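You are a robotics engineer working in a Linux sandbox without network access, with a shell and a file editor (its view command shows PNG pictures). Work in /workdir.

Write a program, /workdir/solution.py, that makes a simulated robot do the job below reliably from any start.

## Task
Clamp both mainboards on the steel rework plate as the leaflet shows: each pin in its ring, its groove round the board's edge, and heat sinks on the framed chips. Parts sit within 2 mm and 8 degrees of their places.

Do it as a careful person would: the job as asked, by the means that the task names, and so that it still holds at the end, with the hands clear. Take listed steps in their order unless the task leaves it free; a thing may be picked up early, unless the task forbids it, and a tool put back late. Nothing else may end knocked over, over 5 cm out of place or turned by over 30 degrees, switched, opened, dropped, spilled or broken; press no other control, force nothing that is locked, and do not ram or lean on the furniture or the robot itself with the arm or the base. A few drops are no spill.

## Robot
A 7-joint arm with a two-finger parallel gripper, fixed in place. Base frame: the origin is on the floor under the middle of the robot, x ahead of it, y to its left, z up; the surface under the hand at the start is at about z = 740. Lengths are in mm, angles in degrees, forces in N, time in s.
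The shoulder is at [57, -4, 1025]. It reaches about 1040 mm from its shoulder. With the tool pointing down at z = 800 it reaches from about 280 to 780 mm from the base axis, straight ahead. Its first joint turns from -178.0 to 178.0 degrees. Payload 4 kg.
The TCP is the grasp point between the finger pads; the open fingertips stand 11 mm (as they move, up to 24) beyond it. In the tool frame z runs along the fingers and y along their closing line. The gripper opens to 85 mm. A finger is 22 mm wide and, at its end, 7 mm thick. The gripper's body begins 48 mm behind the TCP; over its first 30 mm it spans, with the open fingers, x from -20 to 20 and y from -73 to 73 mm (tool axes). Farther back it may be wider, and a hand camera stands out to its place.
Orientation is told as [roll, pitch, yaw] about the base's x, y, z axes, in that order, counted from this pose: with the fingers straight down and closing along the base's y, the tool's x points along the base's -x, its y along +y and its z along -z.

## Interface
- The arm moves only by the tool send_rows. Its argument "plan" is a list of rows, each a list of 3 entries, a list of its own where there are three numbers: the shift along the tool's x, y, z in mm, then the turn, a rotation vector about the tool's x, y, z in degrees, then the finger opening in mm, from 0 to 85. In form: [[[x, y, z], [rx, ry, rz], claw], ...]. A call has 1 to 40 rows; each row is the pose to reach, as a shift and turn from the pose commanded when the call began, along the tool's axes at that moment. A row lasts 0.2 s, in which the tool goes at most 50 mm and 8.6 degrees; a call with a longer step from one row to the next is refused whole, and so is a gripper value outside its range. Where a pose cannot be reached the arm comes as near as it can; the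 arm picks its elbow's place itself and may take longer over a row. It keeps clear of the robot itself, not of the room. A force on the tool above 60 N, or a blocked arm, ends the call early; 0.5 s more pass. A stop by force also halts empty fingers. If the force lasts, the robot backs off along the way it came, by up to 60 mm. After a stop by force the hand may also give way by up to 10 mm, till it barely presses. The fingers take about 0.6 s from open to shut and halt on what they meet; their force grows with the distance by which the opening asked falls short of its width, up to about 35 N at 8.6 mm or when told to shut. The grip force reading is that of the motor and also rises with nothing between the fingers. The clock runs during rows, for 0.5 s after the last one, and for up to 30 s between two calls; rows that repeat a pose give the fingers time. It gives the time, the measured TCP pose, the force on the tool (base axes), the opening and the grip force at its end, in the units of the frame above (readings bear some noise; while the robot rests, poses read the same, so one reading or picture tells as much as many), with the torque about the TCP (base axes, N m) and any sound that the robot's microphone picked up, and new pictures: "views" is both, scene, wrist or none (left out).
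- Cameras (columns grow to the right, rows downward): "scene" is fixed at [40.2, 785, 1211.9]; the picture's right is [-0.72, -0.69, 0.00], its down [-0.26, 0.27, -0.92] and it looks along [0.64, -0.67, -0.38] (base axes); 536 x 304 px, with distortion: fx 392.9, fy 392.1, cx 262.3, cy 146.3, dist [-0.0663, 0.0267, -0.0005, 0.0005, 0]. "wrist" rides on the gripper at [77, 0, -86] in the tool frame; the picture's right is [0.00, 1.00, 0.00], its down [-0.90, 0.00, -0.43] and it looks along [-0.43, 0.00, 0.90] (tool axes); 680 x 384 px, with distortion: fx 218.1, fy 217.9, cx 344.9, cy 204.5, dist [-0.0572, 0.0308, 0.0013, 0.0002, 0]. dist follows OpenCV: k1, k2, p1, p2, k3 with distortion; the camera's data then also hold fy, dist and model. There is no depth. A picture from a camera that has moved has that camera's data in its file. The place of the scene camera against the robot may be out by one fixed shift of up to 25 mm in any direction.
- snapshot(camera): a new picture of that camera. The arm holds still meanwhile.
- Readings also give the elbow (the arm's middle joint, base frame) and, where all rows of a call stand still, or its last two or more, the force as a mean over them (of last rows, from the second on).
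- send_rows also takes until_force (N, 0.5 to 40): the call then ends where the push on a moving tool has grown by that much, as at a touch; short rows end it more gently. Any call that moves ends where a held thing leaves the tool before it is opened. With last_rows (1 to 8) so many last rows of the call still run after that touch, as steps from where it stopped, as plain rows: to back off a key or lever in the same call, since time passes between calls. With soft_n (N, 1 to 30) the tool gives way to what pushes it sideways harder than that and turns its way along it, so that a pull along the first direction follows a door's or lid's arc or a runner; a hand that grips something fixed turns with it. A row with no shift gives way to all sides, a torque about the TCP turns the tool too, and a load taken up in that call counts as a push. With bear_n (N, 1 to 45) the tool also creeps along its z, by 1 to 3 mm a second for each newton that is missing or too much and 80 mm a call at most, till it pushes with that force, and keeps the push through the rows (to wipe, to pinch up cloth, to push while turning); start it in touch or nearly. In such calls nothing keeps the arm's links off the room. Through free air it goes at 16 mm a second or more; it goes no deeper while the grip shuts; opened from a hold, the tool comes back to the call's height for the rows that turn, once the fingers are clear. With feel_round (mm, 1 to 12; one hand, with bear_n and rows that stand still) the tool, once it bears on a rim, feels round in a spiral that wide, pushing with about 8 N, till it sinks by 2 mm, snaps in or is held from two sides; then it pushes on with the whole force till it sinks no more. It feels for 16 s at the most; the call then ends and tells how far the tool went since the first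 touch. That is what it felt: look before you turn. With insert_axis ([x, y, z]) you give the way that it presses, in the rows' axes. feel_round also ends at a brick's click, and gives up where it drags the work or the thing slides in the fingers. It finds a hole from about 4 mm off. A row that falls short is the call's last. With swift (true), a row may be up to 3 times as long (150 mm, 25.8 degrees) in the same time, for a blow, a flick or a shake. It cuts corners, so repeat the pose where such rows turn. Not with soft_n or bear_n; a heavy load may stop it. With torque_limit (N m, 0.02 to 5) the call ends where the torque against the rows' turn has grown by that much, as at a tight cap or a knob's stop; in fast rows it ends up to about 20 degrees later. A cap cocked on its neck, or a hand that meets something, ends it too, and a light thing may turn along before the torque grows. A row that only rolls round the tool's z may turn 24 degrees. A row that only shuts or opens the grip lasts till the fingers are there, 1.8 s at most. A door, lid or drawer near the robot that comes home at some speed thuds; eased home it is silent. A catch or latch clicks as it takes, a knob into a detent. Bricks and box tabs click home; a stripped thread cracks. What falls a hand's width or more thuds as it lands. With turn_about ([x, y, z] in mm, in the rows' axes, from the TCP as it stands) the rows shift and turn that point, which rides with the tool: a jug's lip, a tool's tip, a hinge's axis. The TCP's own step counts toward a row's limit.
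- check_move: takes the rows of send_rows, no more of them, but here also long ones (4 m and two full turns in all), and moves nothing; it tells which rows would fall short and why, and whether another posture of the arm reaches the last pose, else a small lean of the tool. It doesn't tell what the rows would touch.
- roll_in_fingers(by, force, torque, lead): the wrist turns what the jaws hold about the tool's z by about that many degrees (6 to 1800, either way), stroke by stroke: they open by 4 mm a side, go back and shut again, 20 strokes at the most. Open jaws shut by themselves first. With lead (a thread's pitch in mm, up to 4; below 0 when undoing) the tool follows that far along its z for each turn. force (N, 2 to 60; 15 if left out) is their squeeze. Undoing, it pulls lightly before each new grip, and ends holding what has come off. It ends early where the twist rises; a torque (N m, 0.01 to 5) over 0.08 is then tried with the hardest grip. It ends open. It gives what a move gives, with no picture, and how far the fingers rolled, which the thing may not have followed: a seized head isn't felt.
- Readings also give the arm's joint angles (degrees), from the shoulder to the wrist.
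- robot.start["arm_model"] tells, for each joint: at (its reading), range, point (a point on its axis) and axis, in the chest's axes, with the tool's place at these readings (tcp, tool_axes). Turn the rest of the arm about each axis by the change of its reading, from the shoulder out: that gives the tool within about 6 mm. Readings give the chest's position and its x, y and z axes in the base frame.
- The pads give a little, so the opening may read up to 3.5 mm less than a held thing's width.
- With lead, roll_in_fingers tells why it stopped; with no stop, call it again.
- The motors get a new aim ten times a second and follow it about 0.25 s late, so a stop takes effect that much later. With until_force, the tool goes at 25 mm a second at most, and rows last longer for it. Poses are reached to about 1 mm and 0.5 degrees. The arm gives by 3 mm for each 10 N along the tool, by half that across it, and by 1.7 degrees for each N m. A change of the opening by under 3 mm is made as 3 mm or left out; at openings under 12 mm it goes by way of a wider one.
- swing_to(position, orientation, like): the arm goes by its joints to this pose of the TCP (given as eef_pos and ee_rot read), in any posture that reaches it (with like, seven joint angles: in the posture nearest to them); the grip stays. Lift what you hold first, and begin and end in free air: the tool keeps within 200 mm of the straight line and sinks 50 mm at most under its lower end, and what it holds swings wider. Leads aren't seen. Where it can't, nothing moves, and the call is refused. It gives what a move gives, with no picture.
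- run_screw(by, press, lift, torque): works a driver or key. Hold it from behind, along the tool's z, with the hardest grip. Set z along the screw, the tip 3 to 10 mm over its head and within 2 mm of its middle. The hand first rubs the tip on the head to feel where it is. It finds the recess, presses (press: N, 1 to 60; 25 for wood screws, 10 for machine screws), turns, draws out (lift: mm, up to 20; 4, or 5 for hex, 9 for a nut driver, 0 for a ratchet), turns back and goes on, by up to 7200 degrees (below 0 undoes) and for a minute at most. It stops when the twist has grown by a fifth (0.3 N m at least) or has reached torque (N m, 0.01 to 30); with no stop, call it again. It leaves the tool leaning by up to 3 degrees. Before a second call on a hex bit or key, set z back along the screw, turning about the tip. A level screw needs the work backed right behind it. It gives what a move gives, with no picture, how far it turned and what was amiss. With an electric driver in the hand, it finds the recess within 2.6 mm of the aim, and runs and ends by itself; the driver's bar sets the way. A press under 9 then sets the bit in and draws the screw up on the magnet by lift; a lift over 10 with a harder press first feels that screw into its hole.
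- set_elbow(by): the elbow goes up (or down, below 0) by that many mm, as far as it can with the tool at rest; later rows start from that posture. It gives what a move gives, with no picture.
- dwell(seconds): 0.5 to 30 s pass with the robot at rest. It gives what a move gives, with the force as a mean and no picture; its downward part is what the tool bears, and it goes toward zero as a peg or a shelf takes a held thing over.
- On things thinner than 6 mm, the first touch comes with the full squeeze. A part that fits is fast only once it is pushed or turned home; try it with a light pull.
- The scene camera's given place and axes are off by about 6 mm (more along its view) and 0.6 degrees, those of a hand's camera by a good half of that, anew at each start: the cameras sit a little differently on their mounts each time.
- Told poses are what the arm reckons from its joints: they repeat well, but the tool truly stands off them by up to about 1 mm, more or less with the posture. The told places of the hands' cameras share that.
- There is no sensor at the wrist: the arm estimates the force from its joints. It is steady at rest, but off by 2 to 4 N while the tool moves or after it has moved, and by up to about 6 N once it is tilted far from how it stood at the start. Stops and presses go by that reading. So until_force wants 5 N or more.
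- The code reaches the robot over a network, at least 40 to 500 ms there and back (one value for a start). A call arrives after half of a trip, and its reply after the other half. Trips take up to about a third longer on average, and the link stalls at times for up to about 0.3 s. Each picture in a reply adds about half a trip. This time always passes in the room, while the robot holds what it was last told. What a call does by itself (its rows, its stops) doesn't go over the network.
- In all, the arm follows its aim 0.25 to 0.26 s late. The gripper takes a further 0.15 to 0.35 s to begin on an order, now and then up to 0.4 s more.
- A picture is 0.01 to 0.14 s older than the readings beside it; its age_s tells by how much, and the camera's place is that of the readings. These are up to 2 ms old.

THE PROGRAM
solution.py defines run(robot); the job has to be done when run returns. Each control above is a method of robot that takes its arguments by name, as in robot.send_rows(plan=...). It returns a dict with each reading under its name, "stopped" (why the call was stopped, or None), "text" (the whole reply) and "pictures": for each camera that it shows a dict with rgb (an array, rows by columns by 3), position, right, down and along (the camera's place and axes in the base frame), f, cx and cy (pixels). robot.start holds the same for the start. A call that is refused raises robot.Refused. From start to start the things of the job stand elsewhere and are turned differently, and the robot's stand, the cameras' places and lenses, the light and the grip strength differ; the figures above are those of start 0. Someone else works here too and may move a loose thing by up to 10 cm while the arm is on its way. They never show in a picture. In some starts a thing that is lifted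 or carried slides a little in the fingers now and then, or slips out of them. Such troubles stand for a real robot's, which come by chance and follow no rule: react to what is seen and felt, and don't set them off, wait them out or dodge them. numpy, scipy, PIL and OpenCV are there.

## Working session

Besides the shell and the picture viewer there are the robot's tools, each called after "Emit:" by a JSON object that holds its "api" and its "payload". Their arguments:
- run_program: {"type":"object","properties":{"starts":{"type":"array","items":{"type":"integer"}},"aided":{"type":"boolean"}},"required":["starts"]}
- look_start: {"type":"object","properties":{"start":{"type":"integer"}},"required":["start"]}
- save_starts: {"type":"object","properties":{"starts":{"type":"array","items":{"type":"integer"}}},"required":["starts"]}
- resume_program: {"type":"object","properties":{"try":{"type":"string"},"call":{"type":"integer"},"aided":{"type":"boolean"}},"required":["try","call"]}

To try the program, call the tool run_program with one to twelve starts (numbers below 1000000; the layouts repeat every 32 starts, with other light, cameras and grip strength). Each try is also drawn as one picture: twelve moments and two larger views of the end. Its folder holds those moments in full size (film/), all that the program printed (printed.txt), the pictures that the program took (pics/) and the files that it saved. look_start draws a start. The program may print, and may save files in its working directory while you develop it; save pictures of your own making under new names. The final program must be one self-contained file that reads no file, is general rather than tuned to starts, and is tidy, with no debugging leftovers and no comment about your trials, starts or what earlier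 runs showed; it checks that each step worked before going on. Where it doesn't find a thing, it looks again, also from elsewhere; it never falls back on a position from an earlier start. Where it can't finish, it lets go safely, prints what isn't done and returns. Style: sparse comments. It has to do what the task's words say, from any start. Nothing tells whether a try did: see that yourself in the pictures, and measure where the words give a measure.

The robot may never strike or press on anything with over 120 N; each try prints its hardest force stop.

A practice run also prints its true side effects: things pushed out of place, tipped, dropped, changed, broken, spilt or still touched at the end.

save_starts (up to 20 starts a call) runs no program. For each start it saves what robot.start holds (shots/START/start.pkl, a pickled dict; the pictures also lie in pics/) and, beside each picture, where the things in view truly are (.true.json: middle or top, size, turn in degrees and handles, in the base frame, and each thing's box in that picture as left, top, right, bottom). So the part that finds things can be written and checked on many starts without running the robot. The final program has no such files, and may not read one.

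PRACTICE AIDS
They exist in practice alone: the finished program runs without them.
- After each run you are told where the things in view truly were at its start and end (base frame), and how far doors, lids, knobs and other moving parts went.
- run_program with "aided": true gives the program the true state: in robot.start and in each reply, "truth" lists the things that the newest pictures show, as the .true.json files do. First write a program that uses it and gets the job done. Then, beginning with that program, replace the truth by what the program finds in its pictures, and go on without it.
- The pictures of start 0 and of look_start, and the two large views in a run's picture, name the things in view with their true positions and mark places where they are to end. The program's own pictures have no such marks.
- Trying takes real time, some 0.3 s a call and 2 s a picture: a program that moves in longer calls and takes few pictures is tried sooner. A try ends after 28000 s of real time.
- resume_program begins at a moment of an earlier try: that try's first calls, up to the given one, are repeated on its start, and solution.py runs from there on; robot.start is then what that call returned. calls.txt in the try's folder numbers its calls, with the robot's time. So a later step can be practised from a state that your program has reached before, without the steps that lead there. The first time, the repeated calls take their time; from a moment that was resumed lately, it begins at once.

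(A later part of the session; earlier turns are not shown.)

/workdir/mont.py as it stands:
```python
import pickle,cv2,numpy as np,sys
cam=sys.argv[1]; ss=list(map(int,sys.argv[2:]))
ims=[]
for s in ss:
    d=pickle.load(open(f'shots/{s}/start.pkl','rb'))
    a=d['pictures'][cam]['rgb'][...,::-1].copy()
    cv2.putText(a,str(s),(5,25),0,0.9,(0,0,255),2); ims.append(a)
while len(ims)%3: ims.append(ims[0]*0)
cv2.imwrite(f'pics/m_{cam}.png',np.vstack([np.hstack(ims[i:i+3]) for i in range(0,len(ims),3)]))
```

View /workdir/pics/m_wrist.png

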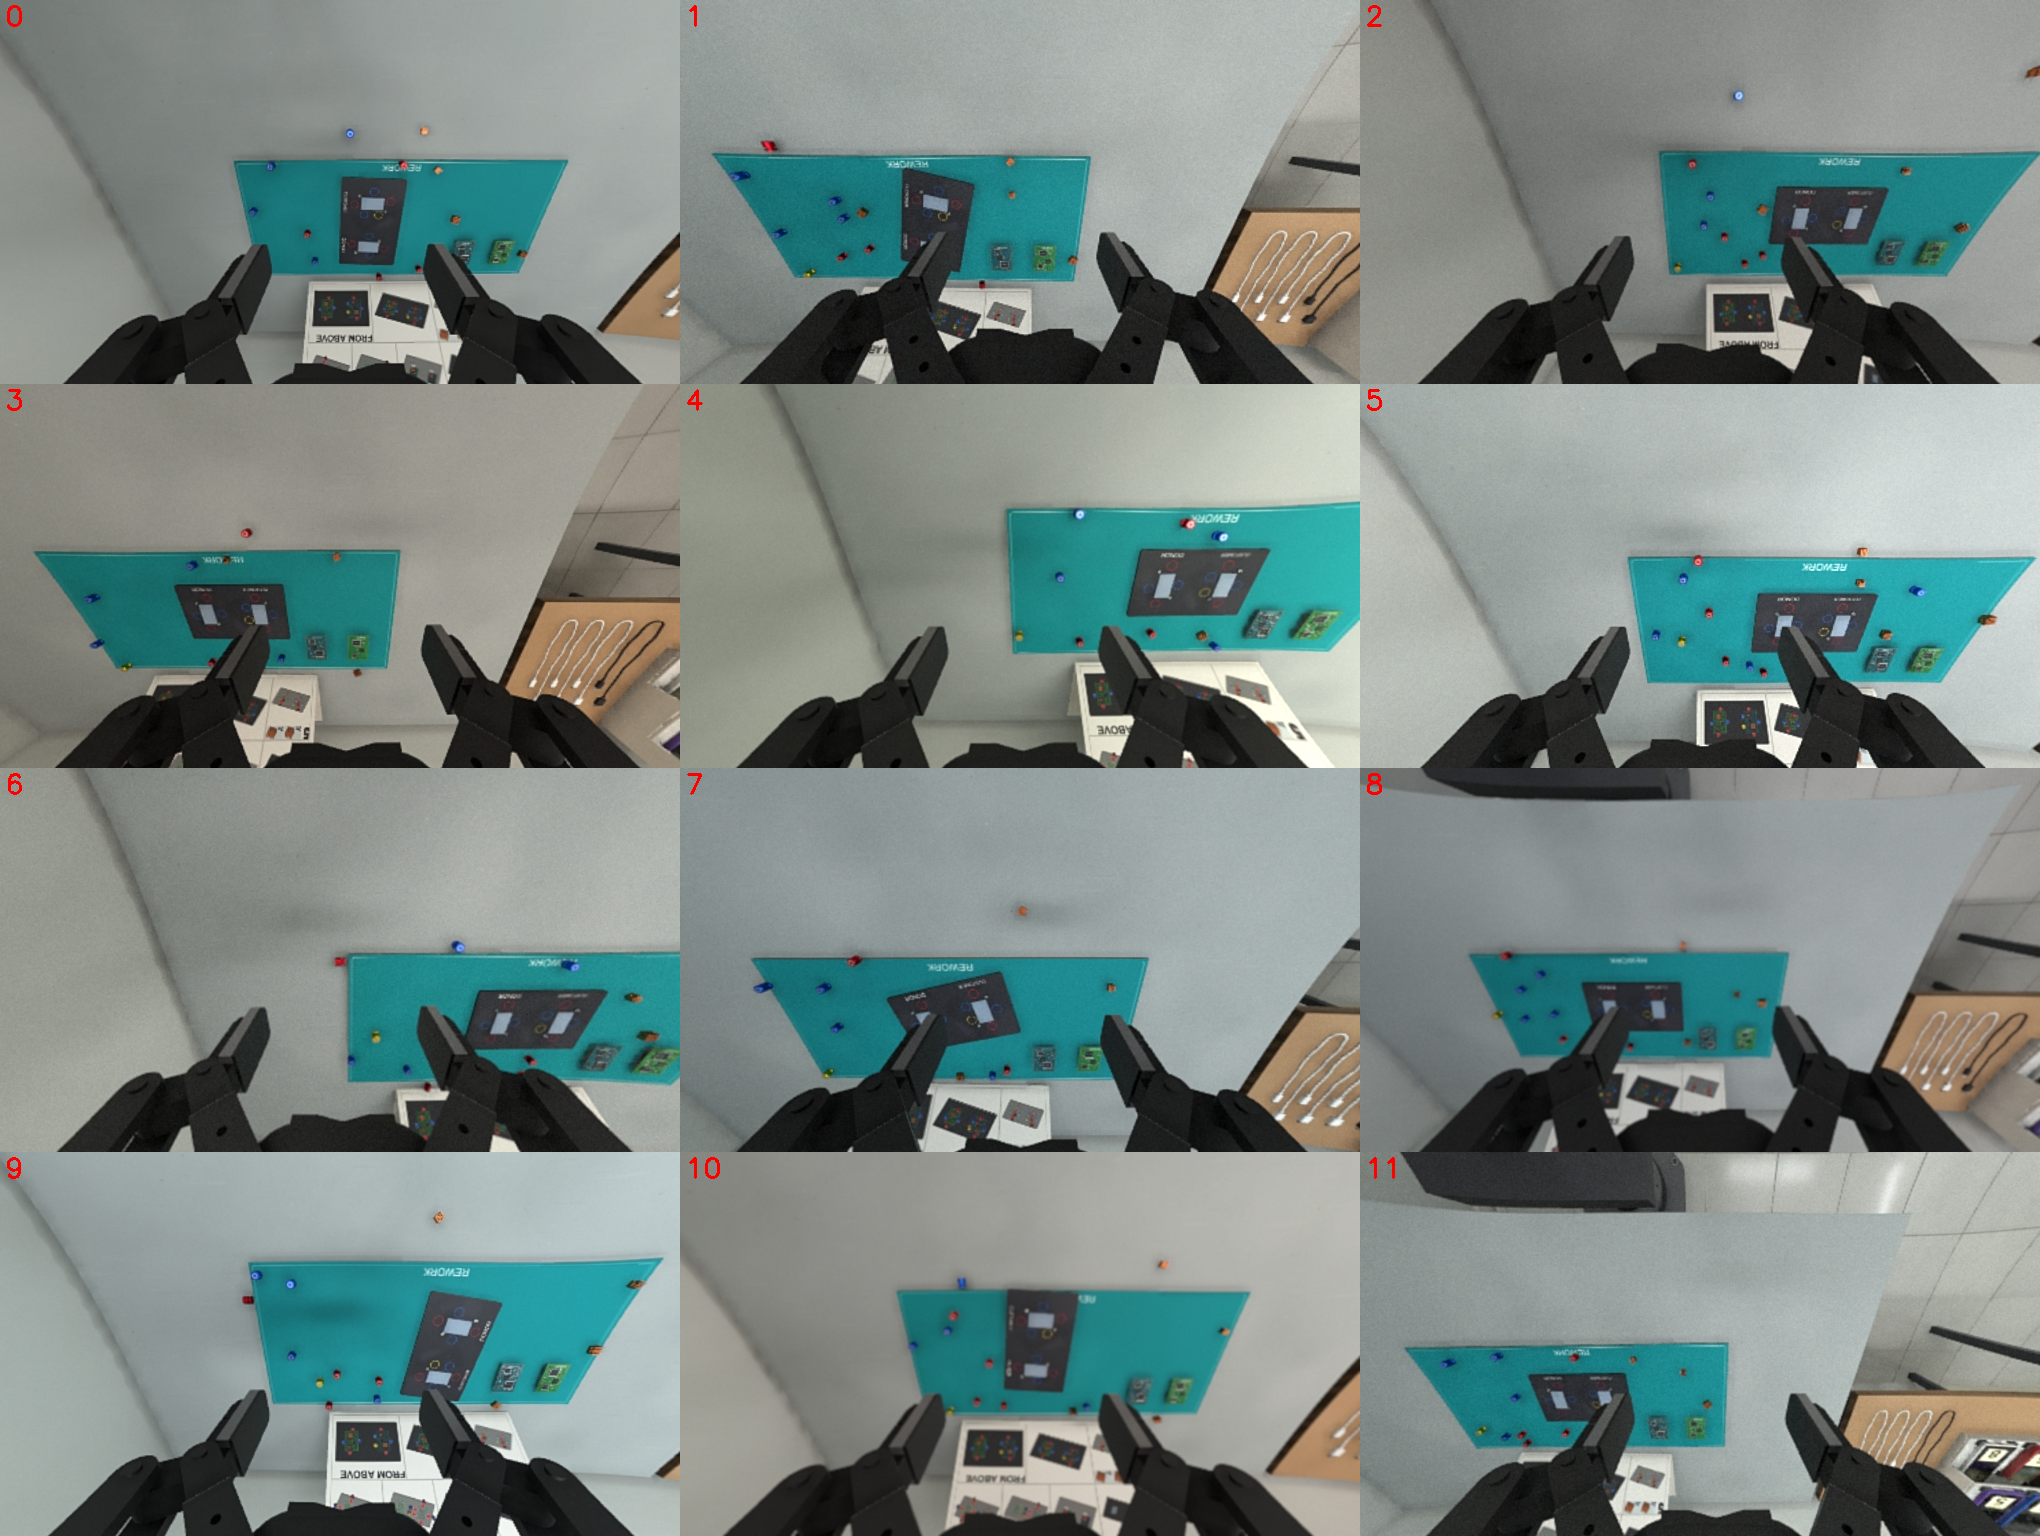

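View /workdir/pics/m_scene.png

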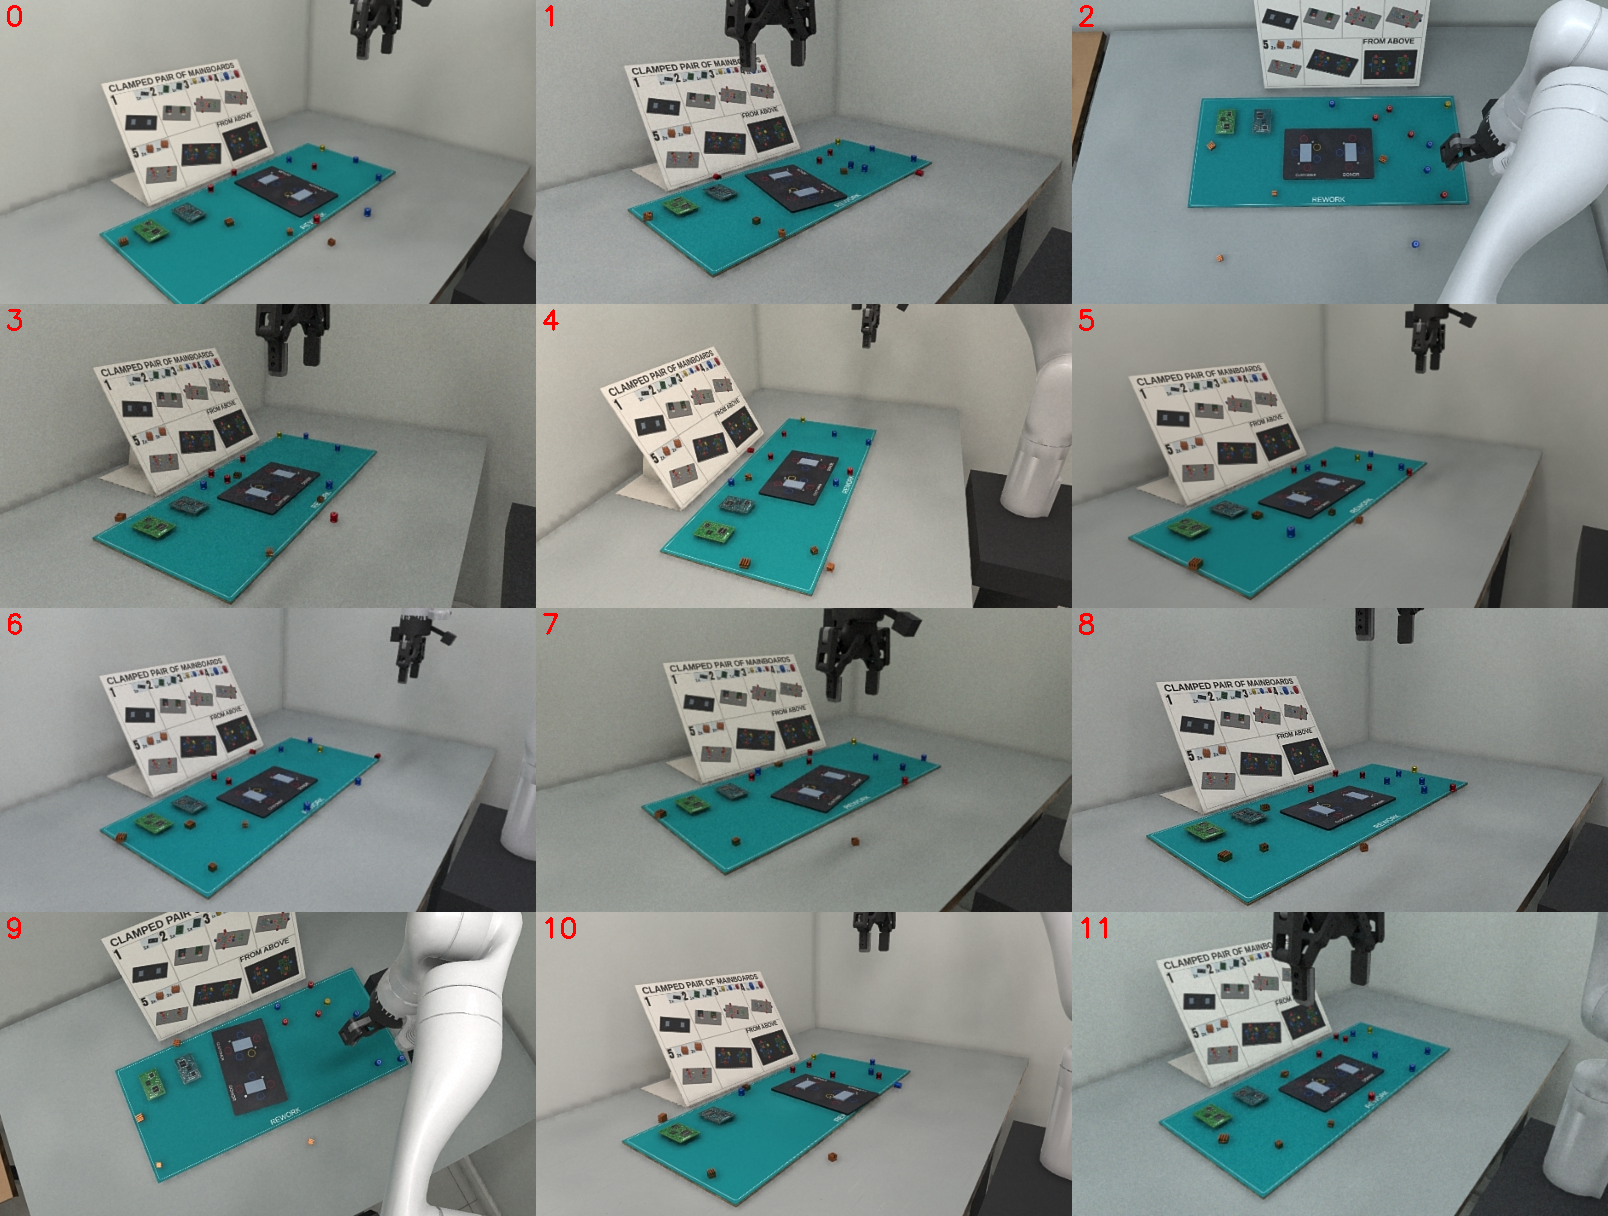

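Emit:
{"api": "save_starts", "payload": {"starts": [16,17,18,19,20,21,22,23,24,25,26,27,28,29,30,31]}}

```text
shots/16: start.pkl, pics/000_scene.true.json, pics/000_wrist.true.json
shots/17: start.pkl, pics/000_scene.true.json, pics/000_wrist.true.json
shots/18: start.pkl, pics/000_scene.true.json, pics/000_wrist.true.json
shots/19: start.pkl, pics/000_scene.true.json, pics/000_wrist.true.json
shots/20: start.pkl, pics/000_scene.true.json, pics/000_wrist.true.json
shots/21: start.pkl, pics/000_scene.true.json, pics/000_wrist.true.json
shots/22: start.pkl, pics/000_scene.true.json, pics/000_wrist.true.json
shots/23: start.pkl, pics/000_scene.true.json, pics/000_wrist.true.json
shots/24: start.pkl, pics/000_scene.true.json, pics/000_wrist.true.json
shots/25: start.pkl, pics/000_scene.true.json, pics/000_wrist.true.json
shots/26: start.pkl, pics/000_scene.true.json, pics/000_wrist.true.json
shots/27: start.pkl, pics/000_scene.true.json, pics/000_wrist.true.json
shots/28: start.pkl, pics/000_scene.true.json, pics/000_wrist.true.json
shots/29: start.pkl, pics/000_scene.true.json, pics/000_wrist.true.json
shots/30: start.pkl, pics/000_scene.true.json, pics/000_wrist.true.json
shots/31: start.pkl, pics/000_scene.true.json, pics/000_wrist.true.json
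```

```bash
cd /workdir; cat > st.py <<'E'
import json,numpy as np
for s in range(32):
    t={}
    for c in ('scene','wrist'):
        for x in json.load(open(f'shots/{s}/pics/000_{c}.true.json'))['things']: t[(x['name'],tuple(x['centre']))]=x
    t=list(t.values())
    sm=[x for x in t if 'pin' in x['name'] or 'sink' in x['name']]
    P=np.array([x['centre'] for x in sm])
    D=np.linalg.norm(P[:,None,:2]-P[None,:,:2],axis=2)+np.eye(len(P))*999
    f=lambda n:[(x['centre'],x['yaw'],x['tilt']) for x in t if n in x['name']]
    print(s,len(t),'plate',f('plate'),'cust',f('customer'),'don',f('donor'),'x',P[:,0].min(),P[:,0].max(),'y',P[:,1].min(),P[:,1].max(),'r',np.hypot(P[:,0],P[:,1]).max().round(),'mind',D.min().round())
    for x in sm:
        if x['tilt']: print('       ',x['name'],x['centre'],x['yaw'],x['tilt'],x['foot_top_z'])
E
python3 st.py | sed 's/\.0//g'; python3 mont.py wrist 12 13 14 15 16 17 18 19 20 21 22 23
```

```text
0 16 plate [([589, 157, 753], -2, 0)] cust [([665, 385, 756], -90, 0)] don [([665, 480, 756], -90, 0)] x 385 739 y -106 536 r 860 mind 73
1 16 plate [([631, 72, 753], -15, 0)] cust [([712, 209, 756], -91, 0)] don [([713, 304, 756], -91, 0)] x 466 798 y -269 368 r 813 mind 39
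        red clamp pin [798, 157, 747] -91 90 [737, 758]
        red clamp pin [466, -198, 747] 87 90 [737, 758]
2 16 plate [([625, 115, 753], -90, 0)] cust [([715, 285, 756], -90, 0)] don [([715, 380, 756], -90, 0)] x 370 763 y -202 411 r 784 mind 45
3 16 plate [([625, 65, 753], -90, 0)] cust [([715, 235, 756], -90, 0)] don [([715, 330, 756], -90, 0)] x 455 804 y -270 331 r 869 mind 34
4 16 plate [([566, 54, 753], -89, 0)] cust [([654, 225, 756], -89, 0)] don [([653, 320, 756], -89, 0)] x 415 748 y -270 373 r 748 mind 44
        red clamp pin [748, -24, 747] -86 90 [738, 757]
        small heat sink [415, 324, 745] -9 90 [740, 751]
5 16 plate [([675, 15, 753], -90, 0)] cust [([765, 185, 756], -90, 0)] don [([765, 280, 756], -90, 0)] x 528 797 y -289 348 r 800 mind 37
6 16 plate [([575, 115, 753], -90, 0)] cust [([665, 285, 756], -90, 0)] don [([665, 380, 756], -90, 0)] x 427 757 y -238 448 r 809 mind 47
        red clamp pin [452, -238, 747] 2 90 [738, 757]
        red clamp pin [757, -47, 747] 89 90 [738, 757]
7 16 plate [([556, 112, 753], -76, 0)] cust [([665, 285, 756], -90, 0)] don [([665, 380, 756], -90, 0)] x 362 731 y -223 445 r 805 mind 38
8 16 plate [([577, 120, 753], -90, 0)] cust [([668, 290, 756], -90, 0)] don [([669, 385, 756], -90, 0)] x 426 735 y -215 414 r 736 mind 63
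9 16 plate [([608, -6, 753], 172, 0)] cust [([665, 135, 756], -90, 0)] don [([665, 230, 756], -90, 0)] x 375 739 y -386 287 r 777 mind 41
        red clamp pin [504, -386, 747] 179 90 [738, 757]
10 16 plate [([557, -23, 753], -4, 0)] cust [([669, 214, 756], -90, 0)] don [([669, 309, 756], -90, 0)] x 397 758 y -283 359 r 809 mind 34
        blue clamp pin [430, -168, 747] 89 90 [737, 758]
        large heat sink [758, 284, 748] -166 90 [740, 756]
11 16 plate [([556, 21, 753], -89, 0)] cust [([644, 193, 756], -89, 0)] don [([642, 288, 756], -89, 0)] x 443 699 y -264 316 r 718 mind 31
12 16 plate [([625, 65, 753], -90, 0)] cust [([715, 235, 756], -90, 0)] don [([715, 330, 756], -90, 0)] x 476 776 y -287 404 r 787 mind 45
13 16 plate [([625, 15, 753], -90, 0)] cust [([715, 185, 756], -90, 0)] don [([715, 280, 756], -90, 0)] x 431 787 y -340 289 r 798 mind 50
14 16 plate [([656, 3, 753], -177, 0)] cust [([715, 185, 756], -90, 0)] don [([715, 280, 756], -90, 0)] x 451 752 y -289 336 r 762 mind 34
15 16 plate [([656, 48, 753], 134, 0)] cust [([715, 235, 756], -90, 0)] don [([715, 330, 756], -90, 0)] x 387 804 y -248 387 r 819 mind 42
        red clamp pin [804, -158, 747] 88 90 [738, 757]
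16 16 plate [([575, 65, 753], -90, 0)] cust [([665, 235, 756], -90, 0)] don [([665, 330, 756], -90, 0)] x 350 739 y -259 372 r 740 mind 41
17 16 plate [([625, 65, 753], -90, 0)] cust [([715, 235, 756], -90, 0)] don [([715, 330, 756], -90, 0)] x 428 787 y -291 396 r 798 mind 39
        red clamp pin [517, -291, 747] 178 90 [740, 755]
18 16 plate [([575, 15, 753], -90, 0)] cust [([665, 185, 756], -90, 0)] don [([665, 280, 756], -90, 0)] x 323 739 y -295 327 r 756 mind 44
19 16 plate [([593, -169, 753], 8, 0)] cust [([665, -15, 756], -90, 0)] don [([665, 80, 756], -90, 0)] x 380 754 y -539 151 r 858 mind 33
        blue clamp pin [754, -409, 747] -90 90 [737, 758]
20 16 plate [([575, 65, 753], -90, 0)] cust [([665, 235, 756], -90, 0)] don [([665, 330, 756], -90, 0)] x 388 754 y -287 417 r 790 mind 40
        blue clamp pin [754, -16, 747] -10 90 [740, 755]
        small heat sink [534, 417, 745] 122 90 [740, 751]
21 16 plate [([575, 15, 753], -90, 0)] cust [([665, 185, 756], -90, 0)] don [([665, 280, 756], -90, 0)] x 362 736 y -315 281 r 788 mind 57
22 16 plate [([575, 115, 753], -90, 0)] cust [([665, 285, 756], -90, 0)] don [([665, 380, 756], -90, 0)] x 393 738 y -203 447 r 799 mind 58
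23 16 plate [([570, 81, 753], -171, 0)] cust [([665, 235, 756], -90, 0)] don [([665, 330, 756], -90, 0)] x 381 731 y -289 404 r 767 mind 55
        small heat sink [429, 285, 745] 109 90 [740, 751]
24 16 plate [([558, 122, 753], -89, 0)] cust [([646, 294, 756], -89, 0)] don [([644, 389, 756], -89, 0)] x 429 718 y -237 446 r 732 mind 52
25 16 plate [([575, 65, 753], -90, 0)] cust [([665, 235, 756], -90, 0)] don [([665, 330, 756], -90, 0)] x 396 718 y -245 380 r 720 mind 43
26 16 plate [([571, 25, 753], -89, 0)] cust [([658, 197, 756], -89, 0)] don [([656, 292, 756], -89, 0)] x 455 748 y -242 349 r 778 mind 45
        large heat sink [748, 177, 748] 177 90 [740, 756]
27 16 plate [([575, 115, 753], -90, 0)] cust [([665, 285, 756], -90, 0)] don [([665, 380, 756], -90, 0)] x 407 717 y -220 461 r 852 mind 52
        large heat sink [716, 461, 749] -84 39 [740, 758]
28 16 plate [([579, 102, 753], -90, 0)] cust [([667, 273, 756], -90, 0)] don [([666, 368, 756], -90, 0)] x 354 702 y -208 447 r 777 mind 55
        large heat sink [636, 447, 750] -118 30 [740, 760]
29 16 plate [([575, 165, 753], -90, 0)] cust [([665, 335, 756], -90, 0)] don [([665, 430, 756], -90, 0)] x 426 749 y -185 464 r 856 mind 38
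        blue clamp pin [426, -107, 747] 90 90 [737, 758]
        large heat sink [749, 415, 749] -136 19 [740, 757]
30 16 plate [([675, 15, 753], -90, 0)] cust [([765, 185, 756], -90, 0)] don [([765, 280, 756], -90, 0)] x 525 794 y -319 302 r 856 mind 51
31 16 plate [([624, 82, 753], -90, 0)] cust [([714, 252, 756], -90, 0)] don [([714, 347, 756], -90, 0)] x 471 766 y -235 419 r 823 mind 39
        blue clamp pin [471, 88, 747] 89 90 [738, 757]
```

```bash
cd /workdir; python3 -c "
import pickle,numpy as np
np.set_printoptions(precision=1,suppress=True,linewidth=200)
for s in range(0,32,2):
    d=pickle.load(open(f'shots/{s}/start.pkl','rb'))
    print(s,d['eef_pos'],d['joint angles'],d['elbow'])
d=pickle.load(open(f'shots/2/start.pkl','rb'));print(d['arm_model']);print(d.keys())
"
```

```text
0 [412.5, 104.3, 1091.7] [-38.9, 26.0, -83.6, 88.4, 26.0, 88.6, 135.5] [192.0, -120.9, 1405.8]
2 [481.2, -135.3, 1060.3] [7.7, 20.2, 37.4, 82.6, -12.2, 81.3, -150.2] [207.8, 13.0, 1418.0]
4 [476.7, -260.9, 1024.8] [-12.2, 27.7, 32.7, 77.5, -14.8, 79.0, -135.3] [253.0, -47.9, 1395.9]
6 [395.2, -232.2, 984.8] [-18.6, 17.1, 21.5, 98.8, -6.9, 65.2, -137.9] [177.9, -45.9, 1425.7]
8 [364.1, 281.0, 1079.7] [37.0, 14.4, -7.4, 83.7, 1.9, 82.0, 135.5] [146.0, 58.0, 1433.0]
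10 [456.5, -53.4, 1083.5] [120.0, -43.7, 78.2, 87.2, 43.3, 100.1, 143.3] [212.2, -242.2, 1334.2]
12 [453.0, 78.4, 1050.0] [-32.7, 24.7, -64.8, 89.2, 22.5, 80.5, 146.2] [198.9, -100.1, 1409.0]
14 [509.7, -189.0, 995.7] [1.0, 29.4, 38.8, 82.3, -18.6, 74.8, -140.9] [270.0, -3.1, 1388.9]
16 [459.0, 34.8, 1072.7] [-43.8, 40.4, -93.3, 85.9, 40.6, 95.2, 133.9] [244.9, -193.9, 1349.0]
18 [514.2, 284.0, 987.8] [25.0, 34.3, -12.5, 70.6, 7.2, 76.0, 142.9] [276.1, 95.1, 1373.0]
20 [351.9, -296.1, 1028.5] [-44.5, 15.8, 1.5, 91.1, -0.4, 73.1, -133.9] [137.9, -83.9, 1429.9]
22 [372.9, 270.2, 1035.1] [31.4, 15.8, -12.2, 90.4, 3.5, 74.1, 135.9] [159.9, 53.8, 1429.9]
24 [488.1, -258.9, 993.6] [-12.3, 30.0, 31.5, 79.5, -15.8, 74.8, -135.5] [266.9, -52.0, 1387.2]
26 [415.5, 197.2, 1071.5] [3.5, 16.3, -34.1, 85.6, 9.2, 80.9, 142.0] [175.0, 1.0, 1429.9]
28 [542.1, -45.8, 1002.5] [21.8, 29.8, 44.8, 82.4, -21.2, 76.4, -155.9] [260.1, 73.1, 1388.0]
30 [461.8, 223.3, 998.0] [8.4, 26.2, -31.2, 85.9, 13.9, 71.8, 138.7] [241.0, 20.2, 1404.1]
{'at': [7.67, 20.17, 37.35, 82.57, -12.21, 81.34, -150.22], 'range': [[-175.0, 175.0], [-126.0, 126.0], [-175.0, 175.0], [2.0, 145.0], [-175.0, 175.0], [-117.0, 117.0], [-175.0, 175.0]], 'point': [[60.0, 0.0, -128.4], [60.7, -5.3, 0.0], [133.5, -2.0, 197.5], [208.3, 13.2, 393.6], [390.0, -83.7, 360.9], [481.0, -135.6, 345.0], [481.1, -135.5, 177.5]], 'axis': [[0.0, 0.0, 1.0], [-0.1335, 0.991, 0.0], [-0.3418, -0.046, -0.9386], [0.4582, 0.8639, -0.2092], [-0.8578, 0.4915, 0.1505], [0.4971, 0.8677, -0.0001], [0.0, 0.0001, 1.0]], 'slides': [False, False, False, False, False, False, False], 'tcp': [481.1, -135.5, 35.5], 'tool_axes': [[-1.0, 0.0005, 0.0], [0.0005, 1.0, -0.0001], [0.0, -0.0001, -1.0]]}
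dict_keys(['stopped', 'text', 'clock', 'eef_pos', 'ee_rot', 'force', 'moment', 'opening', 'grip_force', 'joint angles', 'elbow', 'chest position', 'chest axes', 'pictures', 'arm_model'])
```

```bash
cd /workdir; mkdir -p dev; cat > dev/base.py <<'E'
import numpy as np, pickle, cv2
from scipy.spatial.transform import Rotation as Rot
np.set_printoptions(precision=2,suppress=True,linewidth=200)
R0=np.diag([-1.,1,-1])
def rpy(r): return Rot.from_euler('xyz',r,degrees=True).as_matrix()@R0
def torpy(R): return Rot.from_matrix(R@R0).as_euler('xyz',degrees=True)
def Rz(a): return Rot.from_euler('z',a,degrees=True).as_matrix()
def Ry(a): return Rot.from_euler('y',a,degrees=True).as_matrix()
class A:
    def __init__(s,robot):
        s.r=robot; s.log=[]; s.take(robot.start); s.p=s.mp.copy(); s.R=s.mR.copy(); s.claw=85
    def take(s,d,tag=''):
        s.d=d
        if 'eef_pos' in d:
            s.mp=np.array(d['eef_pos'],float); s.mR=rpy(d['ee_rot'])
        s.log.append((tag,d))
    def go(s,p,R=None,claw=None,step=40,hold=0,tag='',**k):
        R=s.R if R is None else R; claw=s.claw if claw is None else claw
        p=np.array(p,float)
        d=s.R.T@(p-s.p); w=Rot.from_matrix(s.R.T@R).as_rotvec(degrees=True)
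        n=int(max(1,np.ceil(np.linalg.norm(d)/step),np.ceil(np.linalg.norm(w)/8)))
        rows=[[list(d*i/n),list(w*i/n),claw] for i in range(1,n+1)]
        rows+=[rows[-1]]*hold
        r=s.r.send_rows(plan=rows,**k); s.take(r,tag); s.claw=claw
        err=s.mp-p
        if r['stopped'] or np.linalg.norm(err)>4: s.p=s.mp.copy(); s.R=s.mR.copy(); print(r['text'])
        else: s.p=p; s.R=R
        print(tag,'t',r['clock'],'go',p,'err',err,'rerr',Rot.from_matrix(s.mR@R.T).as_rotvec(degrees=True),'F',r['force'],'op',r['opening'],r['grip_force'],'q',r['joint angles'],r['stopped'])
        return r
    def swing(s,p,R,like=None):
        k={} if like is None else dict(like=list(like))
        r=s.r.swing_to(position=list(map(float,p)),orientation=list(torpy(R)),**k); s.take(r); s.p=np.array(p,float); s.R=R
        print('swing',r['clock'],s.mp-p,r['joint angles'],r['stopped'])
    def snap(s,tag,cam='wrist'):
        r=s.r.snapshot(camera=cam); s.take(r,tag); return r
    def save(s): pickle.dump(s.log,open('log.pkl','wb'))
CAM=np.array([77,0,-86.])
E
cat > dev/e1.py <<'E'
def run(robot):
    a=A(robot)
    print(robot.start['truth'][:2] if isinstance(robot.start['truth'],list) else robot.start['truth'].keys())
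    def cam_at(c,R,tag):
        a.go(np.array(c)-R@CAM,R,hold=2,tag=tag); r=a.snap(tag); return r
    try:
        R=Ry(-30)@R0
        r=cam_at([620,165,990],R,'leaf'); print(r['text'],r.keys())
        for y in (90,240):
            cam_at([690,y,1010],Ry(-25)@R0,'leafU')
            cam_at([670,y,900],Ry(-25)@R0,'leafL')
        a.go([589,157,900],R0)
        cam_at([530,157,885],R0,'plate')
        cam_at([620,157,885],R0,'plate')
        cam_at([640,385,880],R0,'cust')
        cam_at([620,470,880],Rz(20)@R0,'don')
        a.go([500,300,900],Rz(-20)@R0)
        cam_at([385,252,860],Rz(-20)@R0,'sink')
        a.go([450,216,900],Rz(-20)@R0)
        cam_at([448,216,875],Rz(-20)@R0,'pin')
        a.go([550,-100,900],Rz(-20)@R0)
        R=Rz(-40)@Ry(-45)@R0
        cam_at(np.array([550,-100,754])+Rz(-40)@np.array([-70,0,50]),R,'pinside')
    finally:
        a.save()
E
cat dev/base.py dev/e1.py > solution.py
python3 - <<'E'
import numpy as np
exec(open('/workdir/dev/base.py').read())
R=Rz(-40)@Ry(-45)@R0
print(np.array([550,-100,754])+Rz(-40)@np.array([-70,0,50])-R@CAM, R[:,2])
R=Ry(-25)@R0
print(np.array([690,90,1010])-R@CAM,np.array([670,90,900])-R@CAM)
# leaflet corners from scene image of start 0
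import pickle
for s,px in ((0,[(80+275/4,40+660/4),(80+775/4,40+450/4),(80+87/4,40+175/4),(80+630/4,40+77/4)]),):
    c=pickle.load(open(f'/workdir/shots/{s}/start.pkl','rb'))['pictures']['scene']
    K=np.array([[c['f'],0,c['cx']],[0,c['fy'],c['cy']],[0,0,1]])
    u=cv2.undistortPoints(np.array(px).reshape(-1,1,2),K,c['dist']).reshape(-1,2)
    d=u[:,:1]*c['right']+u[:,1:]*c['down']+c['along']
    b=[c['position']+x*(742-c['position'][2])/x[2] for x in d[:2]]; print(b)
    print([c['position']+x*(bb[1]-c['position'][1])/x[1] for x,bb in zip(d[2:],b)])
E
```

```text
[ 584.67 -129.09  797.64] [ 0.54 -0.45 -0.71]
[796.13  90.   964.6 ] [776.13  90.   854.6 ]
[array([774.65, 403.7 , 742.  ]), array([775.26, -25.84, 742.  ])]
[array([ 928.64,  403.7 , 1003.26]), array([ 928.21,  -25.84, 1004.93])]
```

Emit:
{"api": "run_program", "payload": {"starts": [0], "aided": true}}

```text
start 0: the program ran to its end; ended at 31 s after 28 calls; force stops 0; side effects: none; picture: runs/004_start0/film.png
truly, at the start (base frame, mm): customer mainboard middle [665.0, 385.0, 756.0], turned -90.0 degrees; donor mainboard middle [665.0, 480.0, 756.0], turned -90.0 degrees; steel rework plate middle [589.0, 157.0, 753.0], turned -2.0 degrees; red clamp pin middle [608.0, 14.0, 754.0], turned 77.0 degrees; red clamp pin middle [714.0, 284.0, 754.0], turned -162.0 degrees; blue clamp pin middle [388.0, 111.0, 748.0], turned 80.0 degrees; blue clamp pin middle [550.0, -100.0, 754.0], turned 57.0 degrees; yellow clamp pin middle [669.0, -106.0, 754.0], turned 39.0 degrees; red clamp pin middle [448.0, 216.0, 754.0], turned 66.0 degrees; red clamp pin middle [739.0, 186.0, 754.0], turned -166.0 degrees; blue clamp pin middle [687.0, 26.0, 754.0], turned -12.0 degrees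; blue clamp pin middle [449.0, -46.0, 754.0], turned 128.0 degrees; large heat sink middle [574.0, 348.0, 751.0], turned 165.0 degrees; small heat sink middle [385.0, 252.0, 745.0], turned 176.0 degrees; large heat sink middle [672.0, 536.0, 751.0], turned 78.0 degrees; small heat sink middle [460.0, 288.0, 751.0], turned 142.0 degrees
truly, at the end (base frame, mm): customer mainboard middle [665.0, 385.0, 756.0], turned -90.0 degrees; donor mainboard middle [665.0, 480.0, 756.0], turned -90.0 degrees; steel rework plate middle [589.0, 157.0, 753.0], turned -2.0 degrees; red clamp pin middle [608.0, 14.0, 754.0], turned 77.0 degrees; red clamp pin middle [714.0, 284.0, 754.0], turned -162.0 degrees; blue clamp pin middle [388.0, 111.0, 748.0], turned 80.0 degrees; blue clamp pin middle [550.0, -100.0, 754.0], turned 57.0 degrees; yellow clamp pin middle [669.0, -106.0, 754.0], turned 39.0 degrees; red clamp pin middle [448.0, 216.0, 754.0], turned 66.0 degrees; red clamp pin middle [739.0, 186.0, 754.0], turned -166.0 degrees; blue clamp pin middle [687.0, 26.0, 754.0], turned -12.0 degrees; blue clamp pin middle [449.0, -46.0, 754.0], turned 128.0 degrees; large heat sink middle [574.0, 348.0, 751.0], turned 165.0 degrees; small heat sink middle [385.0, 252.0, 745.0], turned 176.0 degrees; large heat sink middle [672.0, 536.0, 751.0], turned 78.0 degrees; small heat sink middle [460.0, 288.0, 751.0], turned 142.0 degrees
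-0.9, -0.8, -1.0] op 85.2 0.1 q [-3.6, 70.5, -55.2, 51.3, 52.5, 77.8, 142.7] None
clock: 16.9
eef_pos: [710.3, 336.5, 794.6]
ee_rot: [0.2, -0.2, -0.1]
force: [-0.2, -1.0, -1.3]
moment: [0.03, 0.11, 0.0]
opening: 85.2
grip_force: 0.1
joint angles: [27.0, 84.1, -50.7, 1.7, 50.5, 94.5, 151.6]
elbow: [436.1, 183.0, 1073.0]
out of reach, approached as far as the arm can: row 5 (row 5: joint 4 at its end (1 is at the shoulder); short by 11.0 mm and 0.0 degrees)
joints allow a turn about the tool's z of: [320.0, -20.0]
chest position: [-0.0, 0.0, 1024.8]
chest axes: [[1.0, 0.0001, 0.0], [-0.0001, 1.0, 0.0], [0.0, 0.0, 1.0]]
cust t 16.9 go [717. 385. 794.] err [ -6.7 -48.5   0.6] rerr [ 0.2 -0.2 -0.1] F [-0.2, -1.0, -1.3] op 85.2 0.1 q [27.0, 84.1, -50.7, 1.7, 50.5, 94.5, 151.6] None
clock: 18.0
eef_pos: [708.4, 345.9, 794.1]
ee_rot: [0.5, -0.6, 1.4]
force: [-0.1, -0.8, -0.6]
moment: [0.12, 0.02, -0.05]
opening: 85.2
grip_force: 0.0
joint angles: [27.6, 84.1, -50.9, 2.0, 50.7, 93.9, 152.2]
elbow: [434.1, 187.2, 1073.0]
out of reach, approached as far as the arm can: row 1 (row 1: joint 4 at its end (1 is at the shoulder); short by 22.0 mm and 3.0 degrees)
joints allow a turn about the tool's z of: [320.0, -20.0]
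chest position: [-0.0, 0.0, 1024.8]
chest axes: [[1.0, 0.0, 0.0], [0.0, 1.0, 0.0], [0.0, 0.0, 1.0]]
don t 18.0 go [692.36 496.34 794.  ] err [  16.04 -150.44    0.1 ] rerr [  0.61  -0.5  -18.6 ] F [-0.1, -0.8, -0.6] op 85.2 0.0 q [27.6, 84.1, -50.9, 2.0, 50.7, 93.9, 152.2] None
 t 20.7 go [500. 300. 900.] err [-1.   0.5  1. ] rerr [-0.1  -0.28 -0.2 ] F [-0.3, -1.0, -1.2] op 85.2 0.0 q [4.2, 52.5, -62.3, 79.7, 46.8, 75.2, 91.3] None
sink t 22.5 go [457.36 225.66 774.  ] err [-0.46  0.44  0.6 ] rerr [-0.03 -0.09 -0.1 ] F [-0.2, -1.2, -0.3] op 85.2 0.1 q [-3.3, 56.4, -55.7, 102.7, 57.8, 54.6, 81.7] None
 t 24.1 go [450. 216. 900.] err [-0.8  1.1  0.9] rerr [-0.07 -0.19 -0.1 ] F [-0.5, -0.6, -2.0] op 85.2 0.0 q [-9.6, 45.4, -66.6, 98.0, 45.0, 67.9, 90.5] None
pin t 25.8 go [520.36 189.66 789.  ] err [-0.36  0.74  0.1 ] rerr [-0.13 -0.06 -0.1 ] F [0.2, -2.0, -0.7] op 85.2 0.0 q [-8.8, 58.6, -57.3, 93.6, 55.8, 60.6, 93.9] None
 t 28.1 go [ 550. -100.  900.] err [-1.   0.3  1.7] rerr [ 0.06 -0.13 -0.1 ] F [0.5, -0.6, -0.9] op 85.2 0.2 q [-46.2, 51.8, -67.7, 86.9, 48.9, 74.6, 132.8] None
pinside t 30.9 go [ 584.67 -129.09  797.64] err [-0.57  1.09  1.26] rerr [-0.18 -0.11 -0.07] F [0.6, -0.9, -2.0] op 85.2 0.1 q [-28.5, 55.8, -44.6, 123.1, 121.1, 66.6, 37.2] None
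```

```bash
cd /workdir; ls runs/004_start0 runs/004_start0/pics; head -c 2500 runs/004_start0/printed.txt; head -5 runs/004_start0/calls.txt | cut -c1-300
```

```text
runs/004_start0:
calls.txt
film
film.png
log.pkl
pics
printed.txt
solution.py

runs/004_start0/pics:
000_scene.json
000_scene.png
000_wrist.json
000_wrist.png
002_wrist.json
002_wrist.png
004_wrist.json
004_wrist.png
007_wrist.json
007_wrist.png
009_wrist.json
009_wrist.png
011_wrist.json
011_wrist.png
015_wrist.json
015_wrist.png
017_wrist.json
017_wrist.png
020_wrist.json
020_wrist.png
022_wrist.json
022_wrist.png
026_wrist.json
026_wrist.png
029_wrist.json
029_wrist.png
033_wrist.json
033_wrist.png
[{'name': 'customer mainboard', 'centre': [665.0, 385.0, 756.0], 'size': [46.0, 70.0, 3.0], 'yaw': -90.0, 'tilt': 0, 'foot_top_z': [754.0, 757.0]}, {'name': 'donor mainboard', 'centre': [665.0, 480.0, 756.0], 'size': [46.0, 70.0, 3.0], 'yaw': -90.0, 'tilt': 0, 'foot_top_z': [754.0, 757.0]}]
leaf t 2.8 go [729.68 165.   954.02] err [-0.38  0.2  -0.32] rerr [ 0.09 -0.2  -0.15] F [0.4, -0.9, -1.5] op 85.2 0.0 q [-9.4, 49.2, -55.0, 76.9, 66.6, 55.3, 121.5] None
taken dict_keys(['stopped', 'text', 'taken', 'truth', 'pictures'])
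leafU t 4.4 go [796.13  90.   964.6 ] err [-0.13 -0.3  -0.3 ] rerr [ 0.18  0.1  -0.02] F [-0.9, -1.8, -1.4] op 85.2 0.0 q [-11.9, 57.1, -57.5, 54.8, 59.1, 65.8, 144.8] None
leafL t 6.0 go [776.13  90.   854.6 ] err [-0.33  0.    0.3 ] rerr [0.18 0.   0.08] F [0.0, -1.6, -1.8] op 85.2 0.0 q [-14.4, 61.0, -53.0, 69.6, 66.6, 52.4, 132.9] None
leafU t 8.1 go [796.13 240.   964.6 ] err [-0.63 -0.3   0.3 ] rerr [ 0.18 -0.   -0.02] F [-0.4, 0.0, -0.9] op 85.2 0.1 q [7.1, 61.1, -53.9, 41.0, 61.1, 72.3, 138.6] None
leafL t 9.7 go [776.13 240.   854.6 ] err [0.07 0.2  0.5 ] rerr [0.18 0.   0.08] F [0.4, -1.0, -0.7] op 85.2 0.1 q [3.4, 64.6, -51.2, 57.7, 67.3, 59.3, 125.6] None
 t 11.7 go [589. 157. 900.] err [-0.5 -0.5  0.7] rerr [ 0.2 -0.3  0. ] F [0.4, -3.0, -1.0] op 85.2 0.1 q [-12.1, 54.1, -61.6, 75.5, 47.1, 76.6, 131.2] None
plate t 13.3 go [607. 157. 799.] err [-0.2 -0.3  0.1] rerr [-0.1 -0.1  0.1] F [-1.5, -1.0, -2.7] op 85.2 0.1 q [-10.3, 63.1, -56.9, 76.8, 53.7, 68.2, 128.8] None
plate t 14.9 go [697. 157. 799.] err [-0.3 -0.1 -0.2] rerr [-0.1 -0.1 -0. ] F [-0.9, -0.8, -1.0] op 85.2 0.1 q [-3.6, 70.5, -55.2, 51.3, 52.5, 77.8, 142.7] None
clock: 16.9
eef_pos: [710.3, 336.5, 794.6]
ee_rot: [0.2, -0.2, -0.1]
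force: [-0.2, -1.0, -1.3]
moment: [0.03, 0.11, 0.0]
opening: 85.2
grip_force: 0.1
joint angles: [27.0, 84.1, -50.7, 1.7, 50.5, 94.5, 151.6]
elbow: [436.1, 183.0, 1073.0]
out of reach, approached as far as the arm can: row 5 (row 5: joint 4 at its end (1 is at the shoulder); short by 11.0 mm and 0.0 degrees)
joints allow a turn about the tool's z of: [320.0, -20.0]
chest position: [-0.0, 0.0, 1024.8]
chest axes: [[1.0, 0.0001, 0.0], [-0.0001, 1.0, 0.0], [0.0, 0.0, 1.0]]
cust t 16.9 go [717. 385. 794.] err [ -6.7 -48.5   0.6] rerr [ 0.2 -0.2 -0.1] F [-0.2, -1.0, -1.3] op 85.2 0.1 q [27.0, 84.1, -50.7, 1.7, 50.5, 94.5, 151.6] None
clock: 18.0
eef_pos: [708.4, 345.9, 794.1]
ee_rot: [0.5, -0.6, 1.4]
force: [-0.1, -0.8, -0.6]
moment: [0.12, 0.1 2.8 s send_rows
2 2.8 s snapshot
3 4.4 s send_rows
4 4.5 s snapshot
5 6.0 s send_rows
```

```bash
cd /workdir; cat > dev/view.py <<'E'
import sys,cv2,numpy as np
# usage: view.py out scale cols  file:x0,y0,x1,y1[:r] ...
out,sc,cols=sys.argv[1],float(sys.argv[2]),int(sys.argv[3]); ims=[]
for a in sys.argv[4:]:
    p=a.split(':'); im=cv2.imread(p[0])
    if len(p)>1 and p[1]: x0,y0,x1,y1=map(int,p[1].split(',')); im=im[y0:y1,x0:x1]
    if len(p)>2: im=im[::-1,::-1]
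    ims.append(cv2.resize(im,None,fx=sc,fy=sc,interpolation=cv2.INTER_CUBIC if sc>1 else cv2.INTER_AREA))
h=max(i.shape[0] for i in ims); w=max(i.shape[1] for i in ims)
ims=[cv2.copyMakeBorder(i,0,h-i.shape[0],0,w-i.shape[1],0) for i in ims]
while len(ims)%cols: ims.append(ims[0]*0)
cv2.imwrite(out,np.vstack([np.hstack(ims[i:i+cols]) for i in range(0,len(ims),cols)]))
E
P=runs/004_start0/pics; python3 dev/view.py pics/a.png 1.4 2 $P/009_wrist.png::r $P/004_wrist.png::r $P/011_wrist.png::r $P/007_wrist.png::r;  python3 dev/view.py pics/b.png 1.4 2 $P/015_wrist.png::r $P/017_wrist.png::r $P/020_wrist.png::r $P/026_wrist.png::r $P/029_wrist.png::r $P/033_wrist.png::r
```

```text
(no output)
```

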